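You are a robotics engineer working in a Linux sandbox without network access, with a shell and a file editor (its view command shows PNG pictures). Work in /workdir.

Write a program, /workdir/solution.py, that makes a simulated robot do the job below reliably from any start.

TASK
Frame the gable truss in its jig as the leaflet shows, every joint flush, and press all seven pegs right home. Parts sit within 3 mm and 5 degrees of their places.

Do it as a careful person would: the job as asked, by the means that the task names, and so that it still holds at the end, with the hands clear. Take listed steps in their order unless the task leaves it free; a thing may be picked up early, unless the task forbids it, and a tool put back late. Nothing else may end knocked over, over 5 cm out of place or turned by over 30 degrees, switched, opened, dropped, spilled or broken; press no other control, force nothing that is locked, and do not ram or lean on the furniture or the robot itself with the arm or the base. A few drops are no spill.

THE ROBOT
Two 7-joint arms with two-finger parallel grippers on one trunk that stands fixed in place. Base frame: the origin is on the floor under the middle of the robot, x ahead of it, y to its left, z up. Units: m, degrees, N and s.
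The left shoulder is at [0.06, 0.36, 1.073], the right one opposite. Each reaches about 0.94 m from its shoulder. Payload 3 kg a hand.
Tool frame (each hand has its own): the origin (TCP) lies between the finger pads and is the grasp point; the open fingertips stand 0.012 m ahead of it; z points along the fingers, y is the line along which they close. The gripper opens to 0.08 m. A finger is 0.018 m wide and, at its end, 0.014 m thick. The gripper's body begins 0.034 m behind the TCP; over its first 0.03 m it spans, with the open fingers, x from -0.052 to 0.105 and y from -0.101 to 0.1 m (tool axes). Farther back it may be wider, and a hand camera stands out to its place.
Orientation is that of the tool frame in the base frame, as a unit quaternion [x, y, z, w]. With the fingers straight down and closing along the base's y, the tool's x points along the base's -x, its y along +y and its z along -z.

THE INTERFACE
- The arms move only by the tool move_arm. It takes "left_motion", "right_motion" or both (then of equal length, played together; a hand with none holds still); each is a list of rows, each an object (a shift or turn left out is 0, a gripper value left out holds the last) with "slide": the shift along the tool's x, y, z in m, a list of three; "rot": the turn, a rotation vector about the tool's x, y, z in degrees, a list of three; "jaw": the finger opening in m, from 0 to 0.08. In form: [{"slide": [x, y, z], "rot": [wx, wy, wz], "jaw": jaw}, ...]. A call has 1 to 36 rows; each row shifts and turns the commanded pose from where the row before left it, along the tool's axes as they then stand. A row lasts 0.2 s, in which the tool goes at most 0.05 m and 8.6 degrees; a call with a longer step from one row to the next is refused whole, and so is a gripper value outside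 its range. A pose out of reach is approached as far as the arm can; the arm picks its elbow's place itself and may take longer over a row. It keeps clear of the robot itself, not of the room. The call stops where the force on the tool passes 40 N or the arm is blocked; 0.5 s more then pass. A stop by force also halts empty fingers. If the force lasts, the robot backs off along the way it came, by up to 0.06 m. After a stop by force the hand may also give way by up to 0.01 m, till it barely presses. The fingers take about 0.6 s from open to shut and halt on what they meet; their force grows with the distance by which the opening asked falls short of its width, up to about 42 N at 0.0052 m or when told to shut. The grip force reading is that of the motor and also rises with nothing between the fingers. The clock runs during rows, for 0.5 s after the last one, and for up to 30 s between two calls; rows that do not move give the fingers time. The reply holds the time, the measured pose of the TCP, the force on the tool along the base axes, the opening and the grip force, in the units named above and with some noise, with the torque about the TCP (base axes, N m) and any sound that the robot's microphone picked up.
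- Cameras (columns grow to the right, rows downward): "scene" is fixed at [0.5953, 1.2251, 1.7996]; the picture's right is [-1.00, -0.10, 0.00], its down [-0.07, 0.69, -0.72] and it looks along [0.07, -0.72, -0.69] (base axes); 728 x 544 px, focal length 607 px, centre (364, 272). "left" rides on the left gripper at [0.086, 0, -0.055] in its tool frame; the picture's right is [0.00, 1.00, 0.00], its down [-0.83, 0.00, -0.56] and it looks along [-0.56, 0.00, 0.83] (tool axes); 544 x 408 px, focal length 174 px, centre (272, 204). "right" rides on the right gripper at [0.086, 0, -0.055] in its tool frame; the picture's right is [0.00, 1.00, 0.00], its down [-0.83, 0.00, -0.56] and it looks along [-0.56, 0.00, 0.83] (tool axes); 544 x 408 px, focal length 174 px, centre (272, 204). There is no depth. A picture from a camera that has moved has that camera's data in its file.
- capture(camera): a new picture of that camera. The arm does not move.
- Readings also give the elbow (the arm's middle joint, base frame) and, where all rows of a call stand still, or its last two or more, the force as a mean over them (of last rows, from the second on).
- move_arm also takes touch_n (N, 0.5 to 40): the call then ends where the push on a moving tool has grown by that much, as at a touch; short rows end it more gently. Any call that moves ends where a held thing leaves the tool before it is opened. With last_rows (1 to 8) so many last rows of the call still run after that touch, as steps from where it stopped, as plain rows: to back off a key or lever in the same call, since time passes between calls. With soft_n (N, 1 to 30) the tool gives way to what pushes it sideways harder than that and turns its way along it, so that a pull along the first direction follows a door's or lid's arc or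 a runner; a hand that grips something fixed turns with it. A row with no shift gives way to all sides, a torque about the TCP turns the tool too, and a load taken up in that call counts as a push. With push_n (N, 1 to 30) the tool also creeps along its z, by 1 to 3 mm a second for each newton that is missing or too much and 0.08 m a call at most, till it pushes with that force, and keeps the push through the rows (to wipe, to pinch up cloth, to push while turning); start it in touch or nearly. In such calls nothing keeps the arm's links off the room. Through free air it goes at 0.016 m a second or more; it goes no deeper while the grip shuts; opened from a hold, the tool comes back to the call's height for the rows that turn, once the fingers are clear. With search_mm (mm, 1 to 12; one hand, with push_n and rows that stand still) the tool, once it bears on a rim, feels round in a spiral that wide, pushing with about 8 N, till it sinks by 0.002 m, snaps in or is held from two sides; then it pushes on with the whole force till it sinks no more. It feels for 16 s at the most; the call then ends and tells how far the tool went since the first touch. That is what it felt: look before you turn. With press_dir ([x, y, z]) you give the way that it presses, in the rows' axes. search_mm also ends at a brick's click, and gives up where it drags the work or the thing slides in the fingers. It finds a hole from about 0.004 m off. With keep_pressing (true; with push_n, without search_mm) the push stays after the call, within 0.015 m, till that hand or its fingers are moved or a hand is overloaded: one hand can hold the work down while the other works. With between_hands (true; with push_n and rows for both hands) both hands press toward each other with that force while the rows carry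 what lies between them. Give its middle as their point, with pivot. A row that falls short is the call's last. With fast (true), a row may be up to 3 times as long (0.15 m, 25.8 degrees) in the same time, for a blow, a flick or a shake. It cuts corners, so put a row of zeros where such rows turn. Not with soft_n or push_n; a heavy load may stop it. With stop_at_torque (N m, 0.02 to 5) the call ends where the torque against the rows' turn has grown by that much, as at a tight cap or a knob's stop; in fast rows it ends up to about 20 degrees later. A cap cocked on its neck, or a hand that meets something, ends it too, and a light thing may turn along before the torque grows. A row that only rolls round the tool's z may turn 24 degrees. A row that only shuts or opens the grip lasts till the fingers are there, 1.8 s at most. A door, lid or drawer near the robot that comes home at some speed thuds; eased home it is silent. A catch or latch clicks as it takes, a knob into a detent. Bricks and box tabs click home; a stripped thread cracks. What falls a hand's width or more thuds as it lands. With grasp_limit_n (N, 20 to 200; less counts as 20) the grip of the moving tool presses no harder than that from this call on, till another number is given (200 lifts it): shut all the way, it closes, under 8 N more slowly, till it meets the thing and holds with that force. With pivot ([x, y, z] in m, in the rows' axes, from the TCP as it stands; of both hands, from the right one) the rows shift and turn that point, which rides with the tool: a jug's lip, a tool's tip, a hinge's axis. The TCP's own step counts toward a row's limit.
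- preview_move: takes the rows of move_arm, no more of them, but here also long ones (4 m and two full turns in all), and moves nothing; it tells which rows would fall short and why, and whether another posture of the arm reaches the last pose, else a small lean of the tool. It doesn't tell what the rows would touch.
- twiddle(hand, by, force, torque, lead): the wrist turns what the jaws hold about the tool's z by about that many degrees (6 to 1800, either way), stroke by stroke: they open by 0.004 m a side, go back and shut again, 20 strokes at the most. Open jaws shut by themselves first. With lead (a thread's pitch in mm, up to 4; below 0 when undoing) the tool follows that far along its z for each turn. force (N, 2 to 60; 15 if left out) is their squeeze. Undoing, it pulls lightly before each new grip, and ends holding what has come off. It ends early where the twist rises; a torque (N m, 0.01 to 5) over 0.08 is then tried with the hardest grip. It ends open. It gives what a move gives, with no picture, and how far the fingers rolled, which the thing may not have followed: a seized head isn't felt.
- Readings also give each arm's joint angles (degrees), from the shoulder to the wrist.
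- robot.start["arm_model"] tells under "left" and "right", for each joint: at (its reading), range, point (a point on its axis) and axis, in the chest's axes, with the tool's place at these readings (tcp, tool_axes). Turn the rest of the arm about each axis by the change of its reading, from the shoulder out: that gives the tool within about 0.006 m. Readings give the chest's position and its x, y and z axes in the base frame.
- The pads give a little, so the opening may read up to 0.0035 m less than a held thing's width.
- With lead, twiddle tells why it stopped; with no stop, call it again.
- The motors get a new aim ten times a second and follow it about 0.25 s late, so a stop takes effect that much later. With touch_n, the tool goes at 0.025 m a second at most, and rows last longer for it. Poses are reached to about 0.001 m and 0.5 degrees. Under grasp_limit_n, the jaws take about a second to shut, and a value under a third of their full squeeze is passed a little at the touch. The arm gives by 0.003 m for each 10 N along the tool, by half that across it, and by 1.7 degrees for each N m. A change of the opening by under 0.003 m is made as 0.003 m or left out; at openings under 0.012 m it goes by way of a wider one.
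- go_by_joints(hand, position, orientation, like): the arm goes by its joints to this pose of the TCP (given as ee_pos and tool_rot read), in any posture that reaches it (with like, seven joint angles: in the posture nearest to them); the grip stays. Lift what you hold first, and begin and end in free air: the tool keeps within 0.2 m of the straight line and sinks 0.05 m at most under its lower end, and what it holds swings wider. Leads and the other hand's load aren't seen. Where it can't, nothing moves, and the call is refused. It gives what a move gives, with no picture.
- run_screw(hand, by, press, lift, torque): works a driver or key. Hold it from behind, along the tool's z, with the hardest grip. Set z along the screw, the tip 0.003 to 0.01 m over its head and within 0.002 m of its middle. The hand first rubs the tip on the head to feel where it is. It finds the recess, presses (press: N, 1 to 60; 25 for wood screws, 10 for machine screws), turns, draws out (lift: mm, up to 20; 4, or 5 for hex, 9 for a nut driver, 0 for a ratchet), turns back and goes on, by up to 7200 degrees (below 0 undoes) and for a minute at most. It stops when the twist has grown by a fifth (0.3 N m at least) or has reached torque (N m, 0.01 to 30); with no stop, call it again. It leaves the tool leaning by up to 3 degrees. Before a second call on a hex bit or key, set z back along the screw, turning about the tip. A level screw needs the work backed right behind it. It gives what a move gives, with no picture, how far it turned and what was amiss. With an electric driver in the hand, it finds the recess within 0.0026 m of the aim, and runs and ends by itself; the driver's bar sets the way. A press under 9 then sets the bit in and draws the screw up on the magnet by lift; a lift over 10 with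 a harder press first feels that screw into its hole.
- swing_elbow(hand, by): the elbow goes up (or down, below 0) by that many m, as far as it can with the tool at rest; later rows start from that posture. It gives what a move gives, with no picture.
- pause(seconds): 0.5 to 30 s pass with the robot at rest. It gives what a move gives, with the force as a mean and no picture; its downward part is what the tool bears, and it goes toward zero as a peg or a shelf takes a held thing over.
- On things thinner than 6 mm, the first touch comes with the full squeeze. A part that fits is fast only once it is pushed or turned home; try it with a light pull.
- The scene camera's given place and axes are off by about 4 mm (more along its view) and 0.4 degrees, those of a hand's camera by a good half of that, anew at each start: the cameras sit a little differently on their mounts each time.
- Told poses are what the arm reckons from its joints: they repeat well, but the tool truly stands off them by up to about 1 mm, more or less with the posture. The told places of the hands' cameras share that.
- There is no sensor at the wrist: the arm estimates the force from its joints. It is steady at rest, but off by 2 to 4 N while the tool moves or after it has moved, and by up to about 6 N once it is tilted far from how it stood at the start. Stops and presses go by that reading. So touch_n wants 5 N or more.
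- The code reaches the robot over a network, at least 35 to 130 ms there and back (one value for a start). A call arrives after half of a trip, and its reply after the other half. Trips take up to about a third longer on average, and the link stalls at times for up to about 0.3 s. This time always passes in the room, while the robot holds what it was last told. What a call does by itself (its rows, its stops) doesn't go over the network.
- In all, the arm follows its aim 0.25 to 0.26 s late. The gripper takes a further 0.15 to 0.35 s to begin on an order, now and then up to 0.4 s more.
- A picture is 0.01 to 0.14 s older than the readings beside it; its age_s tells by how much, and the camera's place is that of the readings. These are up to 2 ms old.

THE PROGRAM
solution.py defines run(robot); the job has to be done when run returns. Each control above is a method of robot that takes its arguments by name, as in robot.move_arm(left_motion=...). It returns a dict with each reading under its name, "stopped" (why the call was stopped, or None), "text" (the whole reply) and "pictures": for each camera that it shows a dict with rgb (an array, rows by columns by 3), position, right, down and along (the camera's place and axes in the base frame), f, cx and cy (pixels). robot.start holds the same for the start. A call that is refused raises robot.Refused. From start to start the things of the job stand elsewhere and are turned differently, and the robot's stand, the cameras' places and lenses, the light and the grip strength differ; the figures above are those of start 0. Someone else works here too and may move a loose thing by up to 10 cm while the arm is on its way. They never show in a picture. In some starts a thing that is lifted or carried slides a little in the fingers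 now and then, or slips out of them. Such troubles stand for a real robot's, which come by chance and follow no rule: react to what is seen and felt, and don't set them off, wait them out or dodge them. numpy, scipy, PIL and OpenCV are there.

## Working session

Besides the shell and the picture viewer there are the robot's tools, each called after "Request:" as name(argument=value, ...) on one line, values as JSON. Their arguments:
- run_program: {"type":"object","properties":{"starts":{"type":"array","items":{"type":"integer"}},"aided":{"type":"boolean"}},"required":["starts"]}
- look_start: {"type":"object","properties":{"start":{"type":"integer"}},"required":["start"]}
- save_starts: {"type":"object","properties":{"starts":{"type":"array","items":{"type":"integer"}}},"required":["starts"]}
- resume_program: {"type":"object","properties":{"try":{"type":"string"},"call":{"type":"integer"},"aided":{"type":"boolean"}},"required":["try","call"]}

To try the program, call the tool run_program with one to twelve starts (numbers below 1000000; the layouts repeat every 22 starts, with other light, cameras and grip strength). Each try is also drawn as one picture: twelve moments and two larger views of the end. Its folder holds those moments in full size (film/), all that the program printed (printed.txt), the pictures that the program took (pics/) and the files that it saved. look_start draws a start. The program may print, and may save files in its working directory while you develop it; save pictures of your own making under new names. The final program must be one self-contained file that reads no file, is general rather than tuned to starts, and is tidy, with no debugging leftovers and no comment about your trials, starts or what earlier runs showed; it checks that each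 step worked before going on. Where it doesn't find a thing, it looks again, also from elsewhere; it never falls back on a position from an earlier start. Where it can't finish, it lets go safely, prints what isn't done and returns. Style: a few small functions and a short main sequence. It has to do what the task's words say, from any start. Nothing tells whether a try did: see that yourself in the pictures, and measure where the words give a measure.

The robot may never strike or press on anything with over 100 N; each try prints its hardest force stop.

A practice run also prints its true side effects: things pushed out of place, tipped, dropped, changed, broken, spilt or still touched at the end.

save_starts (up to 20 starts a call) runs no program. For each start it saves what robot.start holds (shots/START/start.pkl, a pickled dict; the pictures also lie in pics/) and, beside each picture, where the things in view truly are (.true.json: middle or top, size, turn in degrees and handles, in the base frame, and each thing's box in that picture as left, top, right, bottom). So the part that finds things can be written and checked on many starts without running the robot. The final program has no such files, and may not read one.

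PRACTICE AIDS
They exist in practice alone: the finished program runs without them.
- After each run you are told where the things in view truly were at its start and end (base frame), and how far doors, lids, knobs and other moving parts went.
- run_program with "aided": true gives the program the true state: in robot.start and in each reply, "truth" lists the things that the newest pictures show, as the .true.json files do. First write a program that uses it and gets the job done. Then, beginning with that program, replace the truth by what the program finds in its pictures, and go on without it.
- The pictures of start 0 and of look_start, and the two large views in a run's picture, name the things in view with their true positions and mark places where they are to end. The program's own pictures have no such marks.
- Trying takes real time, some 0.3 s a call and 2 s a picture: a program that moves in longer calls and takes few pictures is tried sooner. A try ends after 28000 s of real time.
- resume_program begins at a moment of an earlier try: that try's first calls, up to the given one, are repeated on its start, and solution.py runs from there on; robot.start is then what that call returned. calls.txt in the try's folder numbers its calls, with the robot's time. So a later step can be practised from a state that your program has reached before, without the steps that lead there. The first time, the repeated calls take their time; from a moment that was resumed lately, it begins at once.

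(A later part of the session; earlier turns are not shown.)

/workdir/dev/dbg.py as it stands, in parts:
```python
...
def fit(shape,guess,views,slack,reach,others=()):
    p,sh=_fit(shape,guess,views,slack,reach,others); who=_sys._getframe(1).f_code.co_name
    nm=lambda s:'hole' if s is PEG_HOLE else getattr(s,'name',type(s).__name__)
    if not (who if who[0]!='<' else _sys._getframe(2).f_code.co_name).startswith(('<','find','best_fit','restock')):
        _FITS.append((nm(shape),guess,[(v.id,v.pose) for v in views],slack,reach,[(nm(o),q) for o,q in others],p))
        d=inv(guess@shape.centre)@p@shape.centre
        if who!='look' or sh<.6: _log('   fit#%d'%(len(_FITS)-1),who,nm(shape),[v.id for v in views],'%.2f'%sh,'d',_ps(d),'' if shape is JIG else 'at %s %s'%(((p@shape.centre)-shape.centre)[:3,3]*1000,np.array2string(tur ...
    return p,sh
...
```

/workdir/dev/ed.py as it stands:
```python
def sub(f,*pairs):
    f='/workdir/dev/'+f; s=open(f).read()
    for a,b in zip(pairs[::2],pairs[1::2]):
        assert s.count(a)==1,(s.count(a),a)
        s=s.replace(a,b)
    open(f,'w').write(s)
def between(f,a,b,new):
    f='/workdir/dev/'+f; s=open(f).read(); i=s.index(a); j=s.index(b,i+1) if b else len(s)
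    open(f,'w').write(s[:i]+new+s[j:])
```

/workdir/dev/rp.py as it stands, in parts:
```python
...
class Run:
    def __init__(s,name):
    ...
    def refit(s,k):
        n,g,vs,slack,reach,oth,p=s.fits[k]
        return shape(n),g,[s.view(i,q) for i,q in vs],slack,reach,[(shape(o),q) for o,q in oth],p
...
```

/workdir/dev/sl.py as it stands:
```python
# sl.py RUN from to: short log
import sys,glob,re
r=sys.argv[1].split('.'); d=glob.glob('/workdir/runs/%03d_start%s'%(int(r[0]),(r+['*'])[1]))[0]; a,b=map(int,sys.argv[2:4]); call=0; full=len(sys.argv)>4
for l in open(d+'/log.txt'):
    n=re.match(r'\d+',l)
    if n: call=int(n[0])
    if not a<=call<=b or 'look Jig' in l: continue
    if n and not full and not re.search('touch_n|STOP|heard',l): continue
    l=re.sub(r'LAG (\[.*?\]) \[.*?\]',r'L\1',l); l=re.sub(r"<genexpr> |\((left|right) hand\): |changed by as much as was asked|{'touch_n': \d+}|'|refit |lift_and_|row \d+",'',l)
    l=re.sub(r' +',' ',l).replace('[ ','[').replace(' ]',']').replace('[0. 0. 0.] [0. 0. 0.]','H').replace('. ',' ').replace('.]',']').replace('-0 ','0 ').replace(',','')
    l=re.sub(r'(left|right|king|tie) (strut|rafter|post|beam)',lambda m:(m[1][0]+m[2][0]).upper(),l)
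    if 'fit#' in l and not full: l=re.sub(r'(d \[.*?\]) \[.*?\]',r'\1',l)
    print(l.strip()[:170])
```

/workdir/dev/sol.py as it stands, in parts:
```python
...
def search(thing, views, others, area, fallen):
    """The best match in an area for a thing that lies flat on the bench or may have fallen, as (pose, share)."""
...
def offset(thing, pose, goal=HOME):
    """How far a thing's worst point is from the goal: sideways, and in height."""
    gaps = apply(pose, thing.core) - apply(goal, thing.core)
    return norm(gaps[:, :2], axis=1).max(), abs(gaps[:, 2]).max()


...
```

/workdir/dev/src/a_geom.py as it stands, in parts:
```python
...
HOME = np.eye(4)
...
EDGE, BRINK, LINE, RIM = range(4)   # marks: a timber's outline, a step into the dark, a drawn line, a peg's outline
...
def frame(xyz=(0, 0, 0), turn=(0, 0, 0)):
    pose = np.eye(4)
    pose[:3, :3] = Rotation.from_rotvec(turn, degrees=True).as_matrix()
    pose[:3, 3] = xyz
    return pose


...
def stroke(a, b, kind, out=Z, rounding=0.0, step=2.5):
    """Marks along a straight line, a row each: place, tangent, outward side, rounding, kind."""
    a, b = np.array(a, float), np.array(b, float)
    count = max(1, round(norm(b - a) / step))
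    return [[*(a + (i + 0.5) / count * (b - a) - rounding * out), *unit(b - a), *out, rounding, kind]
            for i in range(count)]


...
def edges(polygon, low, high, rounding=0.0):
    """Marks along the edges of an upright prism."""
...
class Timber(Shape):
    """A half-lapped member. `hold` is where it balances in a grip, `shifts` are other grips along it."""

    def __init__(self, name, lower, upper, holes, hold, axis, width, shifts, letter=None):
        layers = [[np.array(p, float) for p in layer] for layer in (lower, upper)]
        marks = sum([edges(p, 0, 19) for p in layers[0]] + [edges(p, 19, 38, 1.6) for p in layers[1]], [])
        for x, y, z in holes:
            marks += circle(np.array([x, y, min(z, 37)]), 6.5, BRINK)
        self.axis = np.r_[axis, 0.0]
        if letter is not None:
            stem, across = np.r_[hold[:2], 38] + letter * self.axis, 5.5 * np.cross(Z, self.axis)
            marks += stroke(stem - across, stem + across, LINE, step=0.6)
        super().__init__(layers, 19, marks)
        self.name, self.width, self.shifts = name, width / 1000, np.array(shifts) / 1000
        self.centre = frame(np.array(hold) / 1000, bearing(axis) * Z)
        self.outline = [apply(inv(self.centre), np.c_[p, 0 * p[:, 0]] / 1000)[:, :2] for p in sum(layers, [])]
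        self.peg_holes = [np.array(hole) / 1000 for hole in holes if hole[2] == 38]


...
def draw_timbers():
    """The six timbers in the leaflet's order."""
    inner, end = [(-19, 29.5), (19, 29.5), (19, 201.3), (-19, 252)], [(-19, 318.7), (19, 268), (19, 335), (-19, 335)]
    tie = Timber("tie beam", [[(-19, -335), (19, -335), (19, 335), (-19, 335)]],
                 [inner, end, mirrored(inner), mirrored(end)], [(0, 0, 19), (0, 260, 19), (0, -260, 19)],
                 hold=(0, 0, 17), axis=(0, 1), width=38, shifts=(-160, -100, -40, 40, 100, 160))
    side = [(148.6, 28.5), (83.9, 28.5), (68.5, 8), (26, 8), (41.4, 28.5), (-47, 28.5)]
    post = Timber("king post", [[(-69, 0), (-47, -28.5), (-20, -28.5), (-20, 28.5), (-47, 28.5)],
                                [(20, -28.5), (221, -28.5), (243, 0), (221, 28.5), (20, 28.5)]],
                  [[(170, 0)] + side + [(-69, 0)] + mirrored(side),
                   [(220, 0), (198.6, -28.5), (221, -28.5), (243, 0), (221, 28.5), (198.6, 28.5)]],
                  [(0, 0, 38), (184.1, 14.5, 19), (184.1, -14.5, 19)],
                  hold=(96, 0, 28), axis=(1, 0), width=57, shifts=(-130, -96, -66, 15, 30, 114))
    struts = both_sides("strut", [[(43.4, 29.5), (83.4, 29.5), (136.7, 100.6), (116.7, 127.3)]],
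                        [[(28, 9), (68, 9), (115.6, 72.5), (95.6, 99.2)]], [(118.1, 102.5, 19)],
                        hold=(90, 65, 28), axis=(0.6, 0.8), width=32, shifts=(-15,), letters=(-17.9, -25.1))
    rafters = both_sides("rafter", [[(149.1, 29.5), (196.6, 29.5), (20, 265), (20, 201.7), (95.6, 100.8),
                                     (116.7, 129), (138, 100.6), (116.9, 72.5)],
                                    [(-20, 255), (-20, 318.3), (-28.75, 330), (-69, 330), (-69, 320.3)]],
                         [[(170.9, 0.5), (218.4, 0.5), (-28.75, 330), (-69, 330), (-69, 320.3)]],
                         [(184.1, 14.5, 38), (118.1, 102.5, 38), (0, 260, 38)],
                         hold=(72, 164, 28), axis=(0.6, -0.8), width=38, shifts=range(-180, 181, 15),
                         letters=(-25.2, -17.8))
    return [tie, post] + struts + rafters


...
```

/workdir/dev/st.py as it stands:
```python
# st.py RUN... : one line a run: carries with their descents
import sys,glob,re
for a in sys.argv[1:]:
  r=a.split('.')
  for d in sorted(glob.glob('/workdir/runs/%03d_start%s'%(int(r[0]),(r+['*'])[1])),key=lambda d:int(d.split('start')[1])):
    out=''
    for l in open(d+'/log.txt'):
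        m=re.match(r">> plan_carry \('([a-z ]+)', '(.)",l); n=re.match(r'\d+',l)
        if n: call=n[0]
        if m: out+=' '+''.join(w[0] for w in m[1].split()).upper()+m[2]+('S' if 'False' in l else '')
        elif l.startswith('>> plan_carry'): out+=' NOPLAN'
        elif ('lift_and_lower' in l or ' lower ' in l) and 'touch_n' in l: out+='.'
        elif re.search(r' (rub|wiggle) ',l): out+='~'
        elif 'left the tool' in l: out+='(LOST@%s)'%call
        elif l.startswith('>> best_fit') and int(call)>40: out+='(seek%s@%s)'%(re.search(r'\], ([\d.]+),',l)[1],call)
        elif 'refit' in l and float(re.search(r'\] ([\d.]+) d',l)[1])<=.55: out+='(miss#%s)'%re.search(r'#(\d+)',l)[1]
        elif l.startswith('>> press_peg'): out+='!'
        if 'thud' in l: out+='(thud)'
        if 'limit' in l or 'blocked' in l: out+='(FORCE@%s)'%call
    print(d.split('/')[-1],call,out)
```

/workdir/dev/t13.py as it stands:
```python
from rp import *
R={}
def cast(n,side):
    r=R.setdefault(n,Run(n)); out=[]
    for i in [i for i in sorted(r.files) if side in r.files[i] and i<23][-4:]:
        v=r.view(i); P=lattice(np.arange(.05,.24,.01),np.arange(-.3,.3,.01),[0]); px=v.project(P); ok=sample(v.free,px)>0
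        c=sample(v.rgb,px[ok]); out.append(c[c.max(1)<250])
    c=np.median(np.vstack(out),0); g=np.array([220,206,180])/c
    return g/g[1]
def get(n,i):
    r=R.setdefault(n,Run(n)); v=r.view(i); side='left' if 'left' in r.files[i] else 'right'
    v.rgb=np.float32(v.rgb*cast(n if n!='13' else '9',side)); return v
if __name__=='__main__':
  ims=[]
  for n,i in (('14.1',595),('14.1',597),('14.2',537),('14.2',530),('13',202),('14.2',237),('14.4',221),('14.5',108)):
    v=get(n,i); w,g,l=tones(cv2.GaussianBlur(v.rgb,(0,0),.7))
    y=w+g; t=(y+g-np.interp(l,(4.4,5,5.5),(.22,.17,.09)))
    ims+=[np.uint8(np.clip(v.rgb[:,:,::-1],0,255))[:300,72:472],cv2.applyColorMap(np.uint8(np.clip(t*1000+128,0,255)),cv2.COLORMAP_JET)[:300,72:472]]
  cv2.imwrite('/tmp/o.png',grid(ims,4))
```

View /workdir/start0/pics/000_scene.png

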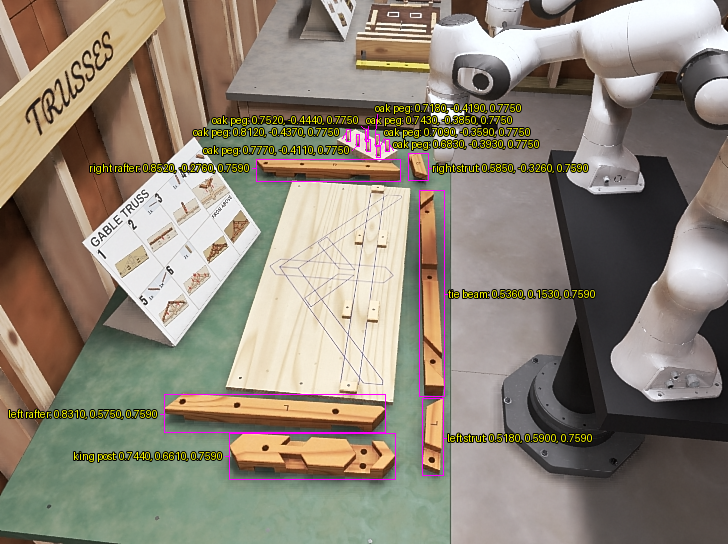

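```bash
cd /workdir/dev; python3 sl.py 17.10 150 335 | head -150
```

```text
152 l [73.1 164.7 39] w38.0 F [1.2 0.8 2.4] STOP
fit#78 LR [154] 0.94 d [0.1 0.1 -0] at [0.2 0.2 49.5] [-3.31 -1.84 0.35]
fit#79 LR [154] 0.94 d [0.4 0.4 -0.9] at [0.6 0.2 48.6] [-2.49 -1.2 0.71]
fit#81 LR [156] 0.96 d [-0.1 0 -0] at [-0.4 0.8 50.3] [-0.49 0.37 -0.19]
fit#82 LR [156] 0.94 d [0.3 0.4 -1.1] at [0.1 0.7 49.1] [0.62 1.17 0.29]
158 l [72.6 163.8 38.4] w38.0 F [1.3 0.7 1.8] STOP
fit#84 LR [160] 0.94 d [0.3 0.1 -0] at [0.7 0.1 49.4] [-3.44 -1.74 0.04]
fit#85 LR [160] 1.00 d [0.4 0.4 -1.1] at [1.1 0.2 48.4] [-2.23 -0.82 0.52]
fit#87 LR [162] 0.94 d [-0.5 0 -0] at [-0.2 -0.3 49.9] [-0.05 0.9 0.45]
fit#88 LR [162] 0.94 d [-0.1 0.3 -1] at [0.3 -0.4 48.9] [0.47 1.31 0.63]
164 l [73.1 163.1 46.6] w38.0 F [0.6 -0.3 0.2] STOP
fit#90 LR [166] 0.94 d [0.3 0 -0] at [0.2 -0.9 49.4] [-0.77 0.08 0.1]
fit#91 LR [166] 0.94 d [0.8 0.3 -1.1] at [0.7 -1.2 48.3] [-0.09 0.56 0.32]
168 l [71.3 165.9 41.6] w38.0 F [2.3 0.3 -1.2] STOP
fit#93 LR [170] 0.94 d [-0.1 0.1 -0] at [0.3 1 50] [-3.18 -1.51 0.29]
fit#94 LR [170] 0.94 d [0.4 0.2 -0.4] at [0.7 0.6 49.6] [-2.91 -1.34 0.35]
fit#96 LR [172] 0.94 d [0 0 -0] at [1.2 0.6 49.9] [-0.39 -0.02 0.02]
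fit#97 LR [172] 0.94 d [0.5 0.1 -0.6] at [1.6 0.3 49.3] [-0.07 0.19 0.1]
174 l [73.5 165 38.2] w38.0 F [1.0 0.6 1.0] STOP
fit#99 LR [176] 0.94 d [0.3 0 -0] at [1.3 0.9 49.6] [-2.43 -1.07 -0.11]
fit#100 LR [176] 0.94 d [0.3 0.2 -0.7] at [1.5 0.9 48.9] [-2.15 -0.83 -0.04]
fit#102 LR [178] 0.94 d [-0.3 0 -0] at [-0.6 -0.7 49.6] [-0.56 0.06 -0.04]
fit#103 LR [178] 1.00 d [0.4 0.2 -0.9] at [0 -1.1 48.7] [-0.1 0.38 0.08]
180 l [71.8 163 28.2] w38.0 F [0.4 0.1 2.2] STOP
fit#105 LR [183] 0.99 d [-0.7 -0.4 -0.9] at [-0.9 -1.2 -0.9] [0.17 0.66 -0.08]
fit#109 TB [185 187 189] 0.90 d [-0.5 0.8 -0.9] at [-0.5 -0.1 -0.9] [-0.05 0.73 -0.01]
fit#110 KP [185 187 189] 0.99 d [-0.2 -0.6 -0] at [0 -1.1 -0.3] [0.43 -0.04 -0.04]
fit#111 LS [185 187 189] 1.00 d [-1.6 -0.1 0.4] at [-0.3 -0.8 0.2] [0.36 0.71 0.23]
fit#112 RS [185 187 189] 0.95 d [-0.2 -0.1 0.5] at [-0.1 -0.5 0] [0.02 0.38 0.05]
fit#113 LR [185 187 189] 1.00 d [-0.2 0.5 0.4] at [-0.6 -0.8 -0.5] [0.31 -0.43 0.07]
>> plan_carry (RR right [-15 0 -0] lean 6 y+1 H True)
fit#115 RR [195] 0.98 d [0.2 0.7 0.1] at [47.7 -262.4 -12.2] [-0.17 -0.15 122.71]
197 r [134.8 -426.2 16.1] w53.4 F [-1.0 0.4 1.4]
fit#117 RR [199] 0.89 d [0.2 0.3 -0] at [47.6 -262 -11.9] [0.47 -0.16 122.95]
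fit#118 RR [199] 0.78 d [-6.2 0.3 -0.8] at [54.1 -262.5 -12.6] [-0.09 -0.2 122.99]
fit#120 RR [206] 0.89 d [-0.1 0.6 -0] at [-0.3 1.4 49.8] [0.82 -0.59 0.74]
fit#121 RR [206] 0.94 d [1.6 0.2 -0.9] at [1 2.6 49] [0.43 -0.31 0.55]
208 r [64.2 -175.7 28.6] w38.0 F [-0.8 0.7 0.4] STOP
fit#123 RR [211] 0.98 d [-0.2 0 -0.5] at [0.5 0.4 0.1] [0.01 0.12 -0.09]
fit#127 TB [214 216 218] 0.94 d [-2.8 -0.3 1] at [-0.1 -2.9 0.2] [0.28 -0.93 0.15]
fit#128 KP [214 216 218] 0.96 d [0.1 0.8 0.1] at [0.1 -0.2 -0.3] [0.54 -0.1 0.06]
fit#129 LS [214 216 218] 1.00 d [0.2 0.3 0.1] at [-0.4 -0.5 0.3] [0.28 1.09 0.15]
fit#130 RS [214 216 218] 0.98 d [-0.8 0.5 0.1] at [-0.1 0.4 0.1] [-0.26 2.03 0.53]
fit#131 LR [214 216 218] 0.98 d [0 0.2 0.1] at [-0.4 -0.7 -0.5] [0.14 -0.37 0.07]
fit#132 RR [214 216 218] 1.00 d [0.1 0.1 -0.3] at [0.5 0.6 -0.1] [0.12 0.31 -0.13]
>> plan_carry (LR left [0 0 0] lean 0 y+1 [-296 -388 -12] [0 0 -36.87] True)
fit#134 LR [221] 1.00 d [0.4 -0.2 -0.1] at [-0.3 -1.1 -0.6] [0.09 -0.29 0.14]
223 l [71.3 162.1 28.2] w53.9 F [1.8 0.5 1.5]
fit#136 LR [225] 0.94 d [0 -0.5 -0] at [-0.8 -1.7 0.2] [-1.09 -0.85 -0.53]
fit#137 LR [225] 1.00 d [0.2 -0.2 -0.8] at [-0.4 -1.6 -0.6] [-0.12 -0.11 -0.02]
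fit#139 LR [232] 0.91 d [-0.5 0 -0] at [-211.7 -463.7 38.6] [-0.75 -0.04 -36.73]
fit#140 LR [232] 1.00 d [0.2 -0.2 -0.9] at [-211.9 -464.4 37.7] [-0.11 0.13 -36.87]
234 l [-139.7 -301 16.8] w38.0 F [0.9 0.0 6.7] L[0.2 -1.1 4.9]
fit#142 LR [237] 0.88 d [-0.7 0.2 -0.5] at [-211.7 -464.5 -12.6] [-0.09 -0.13 -36.8]
>> plan_carry (LS left [0 0 0] lean 0 y+1 [88.4 124.7 0] [0 0 6.87] True)
fit#144 LS [240] 0.99 d [0.2 0.2 -0.5] at [-0.5 -0.2 -0.2] [0.14 0.74 0.26]
242 l [88.8 64.4 28.5] w48.1 F [0.7 0.2 2.2]
fit#146 LS [244] 1.00 d [-0.9 -0.6 -0] at [-1 -1.7 0.8] [-0.41 1.08 0.64]
fit#147 LS [244] 1.00 d [1.3 -0.2 -1.2] at [0 0.3 -0.4] [0.13 0.57 0.37]
fit#149 LS [250] 0.79 d [1 -0.4 -0] at [80.2 134.3 50] [0.74 -1.26 6.78]
fit#150 LS [250] 0.98 d [1.1 -0.1 -0.6] at [80.1 134.5 49.4] [0.01 -0.62 7.12]
252 l [169.7 198.1 28.5] w31.9 F [-0.3 1.1 8.6] L[0.4 -1 4.9]
fit#152 LS [255] 0.95 d [-0.9 -0.5 -0] at [80.4 133 -0.1] [-0.53 0.21 6.89]
>> plan_carry (RR left [0 0 0] lean 0 y+1 [-296 288 -12] [0 0 36.87] True)
fit#154 RR [258] 1.00 d [0.5 -0.5 -0] at [1.2 0.7 -0.2] [0.2 0.18 -0.04]
260 l [73.1 -163.3 28.4] w53.9 F [1.7 0.2 1.0]
fit#156 RR [262] 0.94 d [0.7 0.1 0] at [0.8 1 0.6] [0.5 -0.17 0.21]
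fit#157 RR [262] 0.94 d [1.2 -0.1 -0.6] at [1.3 1.3 -0] [0 0.25 -0.04]
fit#159 RR [268] 1.00 d [-0.1 -0.1 -0] at [-212 363.9 38.2] [0.31 0.17 36.73]
fit#160 RR [268] 1.00 d [0.5 -0.1 -0.6] at [-212 364.5 37.6] [-0.07 0.33 36.72]
270 l [-139.9 199.1 16.1] w38.0 F [1.7 0.6 0.1] STOP
fit#162 RR [273] 0.92 d [1.1 0.2 -1.4] at [-211.9 364.1 -13.4] [0.02 -0.04 36.98]
>> plan_carry (RS left [0 0 0] lean -18 y+1 [278.3 -224.4 0] [0 0 -156.87] True)
fit#164 RS [276] 0.97 d [0.4 -0.2 -0.1] at [-0.1 -0.1 -0] [-0.57 1.15 0.54]
278 l [89.8 -65.7 27.7] w48.1 F [2.6 0.2 0.3]
fit#166 RS [280] 0.94 d [0.1 -0.1 0] at [-0.1 -0.5 0.2] [-1.22 1.04 0.8]
fit#167 RS [280] 0.94 d [0 -0.1 0.2] at [-0.2 -0.4 0.3] [-1.14 1.12 0.76]
fit#169 RS [286] 0.83 d [-0.2 -0.1 0] at [80 -135.3 50] [0.12 -1.23 -156.49]
fit#170 RS [286] 0.83 d [-0.2 -0.1 0.3] at [79.9 -135.2 50.3] [0.11 -1.07 -156.49]
288 l [170 -200.4 27.8] w31.9 F [-0.9 2.1 6.8] L[0.2 -0.4 4.8]
fit#172 RS [291] 0.94 d [-0.2 -0.1 0.5] at [80.5 -135.4 0.3] [-0.49 -1.19 -157.13]
>> plan_carry None
>> plan_carry (RS left [0 0 0] lean 18 y-1 [278.3 -224.4 0] [0 0 -156.87] True)
fit#174 RS [295] 0.99 d [0.3 -0.1 -0.4] at [80.3 -135.2 -0.1] [-1.03 -1.48 -157.06]
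297 l [170.6 -191.5 72.8] w48.1 F [1.6 -0.5 1.7] [left hand out of reach approached as far as the arm can: (: the arm is stretched; short by 0.005 m and 0.0 degrees)]
>> best_fit (RS [301 303 305 307] 0.99 [170 -200.2 28.3] [-0.33 -0.03 -156.99])
>> best_fit (LS [301 303 305 307] 0.62 [169.7 -199.9 28.4] [-0.02 -0.13 96.91])
>> plan_carry None
>> plan_carry (RS left [0 0 0] lean 18 y-1 [278.3 -224.4 0] [0 0 -156.87] True)
fit#180 RS [310] 0.00 d [0 0 -0] at [80 -135.2 0.3] [-0.33 -0.03 -156.99]
>> best_fit (RS [314 316 318 320] 0.21 [10.8 -300 52.9] [-33.28 3.76 -53.35])
327 r [106.8 -571.4 183.3] w80.0 F [1.0 -2.1 -0.3] STOP passed its limit at 57 N [right hand out of reach approached as far as the arm can: (: the arm would meet the othe
329 r [101.3 -577.6 185.1] w80.0 F [3.7 -2.0 1.7] STOP passed its limit at 51 N [right hand out of reach approached as far as the arm can: (: the arm would meet the other
>> best_fit (RS [323 325 328 330] 0.29 [195.1 -707.7 15.5] [-23.22 -1.59 54.45])
332 r [99.5 -580.8 185.8] w80.0 F [2.0 -1.0 0.5] STOP passed its limit at 49 N [right hand out of reach approached as far as the arm can: (: the arm would meet the other 
334 r [105 -576 185.5] w80.0 F [0.1 -1.1 2.0] STOP passed its limit at 51 N [right hand out of reach approached as far as the arm can: (: the arm would meet the other arm
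```

```bash
cd /workdir/dev; cat t18.py; cat t19.py; grep -h "out of reach" ../runs/017_*/log.txt | cut -c1-250 | awk '{print}' | head -8; for d in ../runs/017_*; do echo $d $(grep -c "out of reach" $d/log.txt); done
```

```text
from rp import *
import t6,time,sys,sol
ims=[]
bf=sol.best_fit
def best_fit(*a):
    o=bf(*a); print('%.2f'%o[1],end=' '); best_fit.o=o; return o
sol.best_fit=best_fit
for n in sys.argv[1:]:
    r=Run(n); ids=sorted(r.files); r.arms=[list(a[:2]) for a in r.arms]
    bal=[colour_balance(r.view(ids[k])) for k in (8,0)]; print(n,np.round(np.array(bal)*100).tolist())
    r.arms=[a+[w] for a,w in zip(r.arms,bal)]
    vs=[r.view(i) for i in ids[5:8]+ids[13:16]]
    b0,J,th=t6.mk(int(n.split('.')[1])%22); b=Bench(b0.robot); b.arms=b0.arms; base=r.arms[0][0]
    for t in sorted(TIMBERS,key=lambda t:-len(t.core))+[RACK]:
        ok=b.find(t,vs,WORK_AREA,False)
        if t is RACK:
            print('rack',ok); ims+=[cv2.resize(overlay(v,[(RACK,best_fit.o[0])],[o for o in b.others(RACK) if o[0] in TIMBERS],3),(400,400)) for v in vs[:3]]
        else: print(t.name,ok and np.round(np.array(offset(t,b.poses[t],base@t6.true_pose(t,th[t.name])))*1000),end='; ')
cv2.imwrite('/tmp/o.png',grid(ims,6 if len(ims)>6 else 3))
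from t13 import *
import sys,sol
for n in sys.argv[1:]:
    r=R.setdefault(n,Run(n)); out=[]
    for k,f in enumerate(r.fits):
        if f[0] in('peg','stub'):
            sh,g,vs,slack,reach,oth,p=r.refit(k)
            for v in vs: v.rgb*=cast(n,'left' if 'left' in r.files[v.id] else 'right')
            q,s=fit(sh,g,vs,slack,reach,oth); out.append('%d%s:%d'%(k,f[0][0],s*100))
    print(n,np.round(cast(n,'left')*100),np.round(cast(n,'right')*100),' '.join(out))
294 l <genexpr> [ 168.4 -194.9   87.9] w48.1 F [0.8, -0.5, 1.1]    ['left hand out of reach, approached as far as the arm can: row 1 (row 1: the arm is stretched; short by 0.012 m and 0.0 degrees)']
296 l <genexpr> [ 169.6 -193.3   80.6] w48.1 F [0.2, -0.2, 1.3]    ['left hand out of reach, approached as far as the arm can: row 1 (row 1: the arm is stretched; short by 0.009 m and 0.0 degrees)']
297 l <genexpr> [ 170.6 -191.5   72.8] w48.1 F [1.6, -0.5, 1.7] {'touch_n': 10}   ['left hand out of reach, approached as far as the arm can: row 6 (row 6: the arm is stretched; short by 0.005 m and 0.0 degrees)']
299 l <genexpr> [ 160.  -192.1   97.5] w48.1 F [0.6, 0.2, 1.1]    ['left hand out of reach, approached as far as the arm can: row 23 (row 23: joint 7 at its end (1 is at the shoulder); short by 0.001 m and 5.0 degrees)']
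308 l <genexpr> [  37.2 -417.5  136. ] w48.1 F [0.6, 0.5, 1.0]    ['left hand out of reach, approached as far as the arm can: row 4 (row 4: the arm is stretched; short by 0.014 m and 1.0 degrees)']
309 l <genexpr> [  36.8 -417.4  135.2] w48.1 F [0.0, 0.3, 1.4]    ['left hand out of reach, approached as far as the arm can: row 1 (row 1: the arm is stretched; short by 0.009 m and 0.0 degrees)']
312 l <genexpr> [  34.2 -416.5  137.3] w48.1 F [0.3, 1.1, 2.0]    ['left hand out of reach, approached as far as the arm can: row 5 (row 5: the arm is stretched; short by 0.002 m and 4.0 degrees)']
313 l <genexpr> [  37.2 -401.1  142.4] w80.0 F [-0.1, -1.2, 1.4]    ['left hand out of reach, approached as far as the arm can: row 5 (row 5: the arm is stretched; short by 0.007 m and 4.0 degrees)']
../runs/017_start0 0
../runs/017_start1 0
../runs/017_start10 49
../runs/017_start11 0
../runs/017_start12 0
../runs/017_start18 0
../runs/017_start5 0
../runs/017_start6 0
../runs/017_start8 0
../runs/017_start9 0
```

```bash
cd /workdir/dev; grep -n "" ../runs/017_start10/log.txt | awk -F: '{ $1=""; print }' | grep -E "^ (28[0-9]|29[0-9]|30[0-9]|31[0-9]|32[0-7]) " | cut -c1-330; sed -n 290,296p ../runs/017_start10/calls.txt | cut -c1-300; head -c 1500 ../runs/017_start10/printed.txt
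```

```text
 281 l <genexpr> [ 89.6 -65.7  53.3] w31.9 F [1.3, -0.4, 0.5]    
 282 l <genexpr> [ 89.6 -65.   92.1] w31.9 F [1.2, 0.0, 0.9]    
 283 l <genexpr> [ 170.1 -200.    92.8] w31.9 F [1.5, 1.1, 0.7]    
 284 l <genexpr> [ 169.8 -199.8   78.4] w31.9 F [1.1, -0.7, 1.8]    
 285 l <genexpr> [ 169.9 -199.7   78.4] w31.9 F [0.9, -0.8, 1.8]    
 287 l <genexpr> [ 169.5 -199.8   72.9] w31.9 F [0.2, 0.1, 1.0]    
 288 l <genexpr> [ 170.  -200.4   27.8] w31.9 F [-0.9, 2.1, 6.8] {'touch_n'  10} LAG [ 0.2 -0.4  4.8] [9.2, 75.4, 30.4, 52.1, -37.3, 41.9, -171.5]  
 289 l <genexpr> [ 170.  -200.4   27.7] w38.0 F [0.3, 0.4, 1.4]    
 290 l <genexpr> [ 169.7 -198.9  100.6] w38.0 F [0.9, 0.1, 0.8]    
 293 l <genexpr> [ 167.8 -197.3   99.3] w48.1 F [1.4, 0.4, 0.0]    
 294 l <genexpr> [ 168.4 -194.9   87.9] w48.1 F [0.8, -0.5, 1.1]    ['left hand out of reach, approached as far as the arm can  row 1 (row 1  the arm is stretched; short by 0.012 m and 0.0 degrees)']
 296 l <genexpr> [ 169.6 -193.3   80.6] w48.1 F [0.2, -0.2, 1.3]    ['left hand out of reach, approached as far as the arm can  row 1 (row 1  the arm is stretched; short by 0.009 m and 0.0 degrees)']
 297 l <genexpr> [ 170.6 -191.5   72.8] w48.1 F [1.6, -0.5, 1.7] {'touch_n'  10}   ['left hand out of reach, approached as far as the arm can  row 6 (row 6  the arm is stretched; short by 0.005 m and 0.0 degrees)']
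 298 l <genexpr> [ 170.4 -191.5   72.7] w48.1 F [1.6, -0.5, 1.7]    
 299 l <genexpr> [ 160.  -192.1   97.5] w48.1 F [0.6, 0.2, 1.1]    ['left hand out of reach, approached as far as the arm can  row 23 (row 23  joint 7 at its end (1 is at the shoulder); short by 0.001 m and 5.0 degrees)']
 300 l <genexpr> [ 103.3 -103.8  177.5] w80.0 F [-0.5, -0.1, 2.6]    
 302 l <genexpr> [ 35.1 -77.9 151. ] w80.0 F [1.2, -0.7, 2.3]    
 304 l <genexpr> [ -10.7 -185.7  144.1] w80.0 F [1.1, 1.5, 2.3]    
 306 l <genexpr> [  -8.  -330.4  161.8] w80.0 F [2.3, 1.0, 2.6]    
 308 l <genexpr> [  37.2 -417.5  136. ] w48.1 F [0.6, 0.5, 1.0]    ['left hand out of reach, approached as far as the arm can  row 4 (row 4  the arm is stretched; short by 0.014 m and 1.0 degrees)']
 309 l <genexpr> [  36.8 -417.4  135.2] w48.1 F [0.0, 0.3, 1.4]    ['left hand out of reach, approached as far as the arm can  row 1 (row 1  the arm is stretched; short by 0.009 m and 0.0 degrees)']
 311 l <genexpr> [  37.  -417.3  135.7] w48.1 F [-0.1, 0.2, 1.3]    
 312 l <genexpr> [  34.2 -416.5  137.3] w48.1 F [0.3, 1.1, 2.0]    ['left hand out of reach, approached as far as the arm can  row 5 (row 5  the arm is stretched; short by 0.002 m and 4.0 degrees)']
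 313 l <genexpr> [  37.2 -401.1  142.4] w80.0 F [-0.1, -1.2, 1.4]    ['left hand out of reach, approached as far as the arm can  row 5 (row 5  the arm is stretched; short by 0.007 m and 4.0 degrees)']
 315 l <genexpr> [  37.7 -401.3  142. ] w80.0 F [-1.5, -1.6, -0.3]    ['left hand out of reach, approached as far as the arm can  row 1 (row 1  the arm is stretched; short by 0.008 m and 0.0 degrees)']
 317 l <genexpr> [  38.3 -401.5  144. ] w80.0 F [1.1, 0.1, 1.3]    ['left hand out of reach, approached as far as the arm can  row 1 (row 1  the arm is stretched; short by 0.006 m and 0.0 degrees)']
 319 l <genexpr> [  38.6 -401.   143.8] w80.0 F [0.4, -0.2, 1.7]    ['left hand out of reach, approached as far as the arm can  row 1 (row 1  the arm is stretched; short by 0.008 m and 0.0 degrees)']
 321 l <genexpr> [  40.  -400.3  145.8] w80.0 F [0.6, 0.4, 2.6]    ['left hand out of reach, approached as far as the arm can  row 2 (row 2  the arm is stretched; short by 0.011 m and 1.0 degrees)']
 322 r <genexpr> [ -30.4 -618.3  182.8] w80.0 F [-0.8, 0.4, -0.2]    
 324 r <genexpr> [ 129.6 -619.4  180.5] w80.0 F [-0.8, -0.6, 1.0]    
 326 r <genexpr> [ 100.1 -619.   181.3] w80.0 F [-0.3, 0.7, 0.2]    
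 327 r <genexpr> [ 106.8 -571.4  183.3] w80.0 F [1.0, -2.1, -0.3]   STOP row 4 (left hand)  passed its limit at 57 N  ['right hand out of reach, approached as far as the arm can  row 3 (row 3  the arm would meet the other arm; short by 0.009 m and 1.0 degrees)']
290 572.3 s move_arm
291 572.3 s capture
292 576.5 s move_arm
293 578.2 s move_arm
294 579.1 s move_arm
295 579.2 s capture
296 580.0 s move_arm
Not done: the right strut is not in sight
real s 860
```

```bash
cd /workdir/dev; python3 - <<'E'
from ed import *
sub('src/a_geom.py',
'''    def __init__(self, name, lower, upper, holes, hold, axis, width, shifts, letter=None):
        layers = [[np.array(p, float) for p in layer] for layer in (lower, upper)]
        marks = sum([edges(p, 0, 19) for p in layers[0]] + [edges(p, 19, 38, 1.6) for p in layers[1]], [])
''','''    def __init__(self, name, lower, upper, holes, hold, axis, width, shifts, letter=None, marks=()):
        layers = [[np.array(p, float) for p in layer] for layer in (lower, upper)]
        marks = sum([edges(p, 0, 19) for p in layers[0]] + [edges(p, 19, 38, 1.6) for p in layers[1]], list(marks))
''',
'''    tie = Timber(''','''    shoulders = [mark for y, out, side in ((201.3, 1, 1), (201.3, 1, -1), (268, -1, 1), (268, -1, -1))
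                 for mark in stroke((19, side * y, 37.5), (-19, side * (y + 50.7), 37.5), BRINK,
                                    out * (0.8 * X + 0.6 * side * Y), step=5)]
    tie = Timber(''',
'''shifts=(-160, -100, -40, 40, 100, 160))''','''shifts=(-160, -100, -40, 40, 100, 160), marks=shoulders)''')
sub('st.py',"""('lift_and_lower' in l or ' lower ' in l) and 'touch_n' in l""","""re.search(r"w(12|1[01]|3[1278]|5[67])\\.\\d .*touch_n': 10",l)""")
E
./build.sh dbg.py; python3 st.py 15 17 | sed 's/(seek[^)]*)//g'
cat > t20.py <<'E'
from rp import *
import sys
for n in sys.argv[1:]:
    r=Run(n)
    for k,f in enumerate(r.fits):
        if len(f[2])==3:
            sh,g,vs,slack,reach,oth,p=r.refit(k)
            if offset(sh,p)[0]>.02: continue
            q,s=fit(sh,g,vs,(6,4,4,.1,.1,2),reach,oth)
            at=lambda P:round(100*fit(sh,P,vs,(.01,)*3+(.001,)*3,2,oth)[1])
            print(n,k,sh.name,np.array(offset(sh,p))*1e3,np.array(offset(sh,q))*1e3,round(s*100),'home',at(HOME),'along',[at(frame(sh.axis*d)) for d in (.003,-.003)],'across',[at(frame(np.cross(Z,sh.axis)*d)) for d in (.003,-.003)])
E
python3 t20.py 17.10 17.11 17.0 17.5
```

```text
015_start0 305  TBl. KPl. LSr(miss#55). LSl(miss#61) LSl(miss#69)...(miss#77).(miss#79).(miss#81).(miss#83).(miss#85). LSl(miss#89)
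015_start2 386  TBl. KPlS KPl. LSl(miss#39) LSl. RSr. RSl. LRl. RRr. Pl. Pl! Pl. Pl! Pl. Pl! Pl. Pl! Pl. Pl! Pl. Pl! Pr. Pr!
015_start7 541  TBl. KPl. KPl. LSl(LOST@104) LSl. RSr. RSl. LRlS LRl. RRr........ RRr.. Pr. Pl.. Pl! Pl. Pl! Pr.. Pl. Pl! Pr. Pl! Pr.. Pl. Pl! Pr. Pl! Pr. Pr!
015_start18 229  TBl.. KPlS KPl KPl KPl KPl KPl KPl KPl KPl KPl KPl KPl
017_start0 442  TBl. KPl. LSl. RSr. RSl. LRl. RRr. Pr. Pl. Pl! Pr. Pl. Pl(FORCE@264)! Pr. Pl. Pl! Pr. Pl! Pr. Pl. Pl! Pr. Pl! Pr. Pr!
017_start1 367  TBl. KPl. LSl. RSl(miss#47) RSl. LRl. RRr. Pl. Pl! Pl. Pl! Pl. Pl! Pl. Pl(FORCE@281)! Pl.. Pl! Pl. Pl! Pr. Pr!
017_start5 561  TBl. KPl(LOST@67) KPl. LSl(LOST@104) LSl. RSl. LRl...... LRl.... RRr(LOST@247) RRr. RRl. Pr. Pl. Pl! Pl. Pl! Pr. Pl. Pl! Pr. Pl! Pr.(miss#233)
017_start6 770  TBl. KPl. KPl. LSl. RSr(miss#57) RSr. RSl. LRl...... LRl. LSl. LRl...... LRl...... LRl...... LRl...... LRl...... LRl. LSl. LRl...... LRl...... LRl...... LRl...... LRl...... LRl......
017_start8 469  TBl. KPl(miss#27) KPlS KPl. LSl. RSl... LSl. RSl. KPl. TBr. KPl. LSl LSl. KPl. LSl. RSl. LRl(LOST@369)
017_start9 522  TBl. KPlS KPl. LSl. RSl... LRl(LOST@145) LRl. RRr. RRl.. Pr. Pl. Pl! Pr. Pl. Pl! Pr. Pl. Pl! Pr. Pl. Pl! Pr. Pl. Pl! Pr. Pl. Pl! Pr. Pr!
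017_start10 414  TBl. KPl. LSl. RSr. RSl. LRl...... RRr. LRl. LSl. RRl. RSl. NOPLAN RSl NOPLAN RSl(miss#180)(FORCE@327)(FORCE@329)(FORCE@332)(FORCE@334)(FORCE@337)(FORCE@340)
017_start11 378  TBl. KPl. LSl. RSl. LRl... RRr.. LRl. LSl. RRl. RSl. NOPLAN LRl. NOPLAN RSl. NOPLAN RSl. NOPLAN RSl. NOPLAN RSl. NOPLAN RSl. NOPLAN RSl.
017_start12 889  TBl. KPlS KPl. LSl. RSl. LRlS LRl...... RRl. LRl. LSl. LRl. RRl. RSl. RRl...... LRl. LSl. RRl. RSl. LRl. RRl...... RRl. RSl. RRl...... RRl. RSl. RRl... Pl. Pl! Pl... Pl! Pl. Pl! Pr. Pl. Pl! Pr. Pl. Pl! Pr.. Pl. Pl! Pr. Pl!
017_start18 415  TBl. NOPLAN LRl. KPlS KPl. LSl... RSl. RSl. LRl.. RRl. Pl. Pl! Pl. Pl! Pl. Pl! Pl. Pl! Pl. Pl! Pl. Pl(FORCE@382)! Pr. Pr!
17.10 109 tie beam [0.7 1.3] [0.6 1.3] 83 home 77 along [48, 38] across [18, 14]
17.10 110 king post [1.2 0.6] [1.1 0.6] 99 home 82 along [28, 43] across [18, 41]
17.10 111 left strut [1.1 0.6] [1.2 0.2] 100 home 98 along [0, 0] across [0, 4]
17.10 112 right strut [0.6 0.4] [0.6 0.2] 95 home 96 along [30, 17] across [27, 19]
17.10 113 left rafter [1.3 0.7] [1.6 1.4] 99 home 85 along [27, 32] across [8, 42]
17.10 127 tie beam [3.3 2.1] [0.9 0.9] 92 home 82 along [39, 75] across [27, 14]
17.10 128 king post [0.5 0.8] [0.4 0.7] 96 home 99 along [21, 33] across [26, 30]
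17.10 129 left strut [1.1 1.1] [0.9 0.7] 99 home 100 along [0, 0] across [0, 0]
17.10 130 right strut [1.3 1.9] [0.5 0.5] 100 home 99 along [0, 0] across [1, 15]
17.10 131 left rafter [1.1 1. ] [1.2 0.8] 96 home 92 along [30, 35] across [7, 31]
17.10 132 right rafter [1.  0.6] [0.9 0.5] 100 home 99 along [43, 31] across [27, 20]
17.11 78 tie beam [1.8 1.1] [1.1 1. ] 87 home 86 along [56, 37] across [20, 29]
17.11 79 king post [1.7 1.3] [1.7 1.1] 98 home 73 along [23, 38] across [9, 56]
17.11 80 left strut [1.2 1.4] [0.8 0.5] 97 home 95 along [0, 2] across [0, 3]
17.11 81 right strut [1.3 0.8] [1.6 1.5] 92 home 83 along [48, 15] across [27, 22]
17.11 82 left rafter [1.3 1.4] [1.2 1.2] 100 home 76 along [42, 28] across [6, 18]
17.11 99 tie beam [4.4 3.6] [1.6 1.1] 85 home 86 along [82, 83] across [4, 30]
17.11 100 king post [0.6 0.9] [0.6 1. ] 98 home 79 along [20, 33] across [19, 34]
17.11 101 left strut [2.3 2.7] [1.2 1. ] 99 home 93 along [0, 0] across [0, 13]
17.11 102 right strut [0.9 1.4] [0.9 0.4] 98 home 95 along [26, 0] across [1, 15]
17.11 103 left rafter [0.9 0.9] [1. 1.] 100 home 80 along [38, 28] across [5, 20]
17.11 104 right rafter [0.8 0.6] [0.6 0.5] 100 home 99 along [34, 54] across [17, 18]
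17.0 89 tie beam [1.3 2.1] [0.9 1.6] 83 home 76 along [74, 75] across [10, 30]
17.0 90 king post [0.3 0.8] [0.2 0.7] 98 home 98 along [28, 33] across [26, 21]
17.0 91 left strut [1.6 0.7] [1.6 0.6] 100 home 99 along [0, 0] across [14, 16]
17.0 92 right strut [0.5 1.5] [1.  0.3] 100 home 99 along [2, 0] across [0, 2]
17.0 93 left rafter [1.5 0.9] [1.4 0.7] 100 home 64 along [20, 69] across [11, 6]
17.0 94 right rafter [2.5 1.1] [2.4 0.7] 99 home 61 along [21, 89] across [20, 36]
17.5 102 tie beam [0.4 1.1] [1.3 1.6] 82 home 76 along [58, 20] across [13, 21]
17.5 103 king post [0.8 0.8] [0.7 0.7] 100 home 92 along [26, 52] across [34, 18]
17.5 104 left strut [2.8 1. ] [2.6 0.3] 98 home 56 along [0, 0] across [35, 2]
17.5 105 right strut [1.  0.6] [0.8 0.5] 93 home 92 along [11, 33] across [29, 19]
17.5 106 left rafter [ 3.3 29.3] [ 3.1 28.9] 98 home 13 along [8, 10] across [20, 8]
17.5 135 tie beam [0.8 1. ] [0.8 1.1] 84 home 83 along [63, 38] across [15, 31]
17.5 136 king post [0.4 0.7] [0.4 0.8] 99 home 95 along [30, 46] across [35, 27]
17.5 137 left strut [1.6 0.8] [1.4 1.1] 98 home 94 along [0, 0] across [3, 0]
17.5 138 right strut [0.9 0.6] [1.  0.6] 92 home 94 along [15, 23] across [24, 26]
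17.5 139 left rafter [1.6 1.1] [1.5 0.9] 99 home 75 along [23, 61] across [20, 17]
17.5 172 tie beam [1.3 1.1] [1.3 1.2] 88 home 74 along [71, 70] across [43, 32]
17.5 173 king post [0.8 0.8] [0.6 0.6] 99 home 90 along [24, 33] across [39, 19]
17.5 174 left strut [1.7 0.4] [1.6 0.6] 96 home 74 along [0, 0] across [12, 0]
17.5 175 right strut [2.1 0.8] [2.1 0.6] 100 home 93 along [0, 17] across [0, 11]
17.5 176 left rafter [2.  1.3] [1.6 0.9] 98 home 69 along [22, 64] across [19, 12]
17.5 177 right rafter [1.4 1. ] [1.5 0.7] 100 home 93 along [26, 68] across [42, 8]
```

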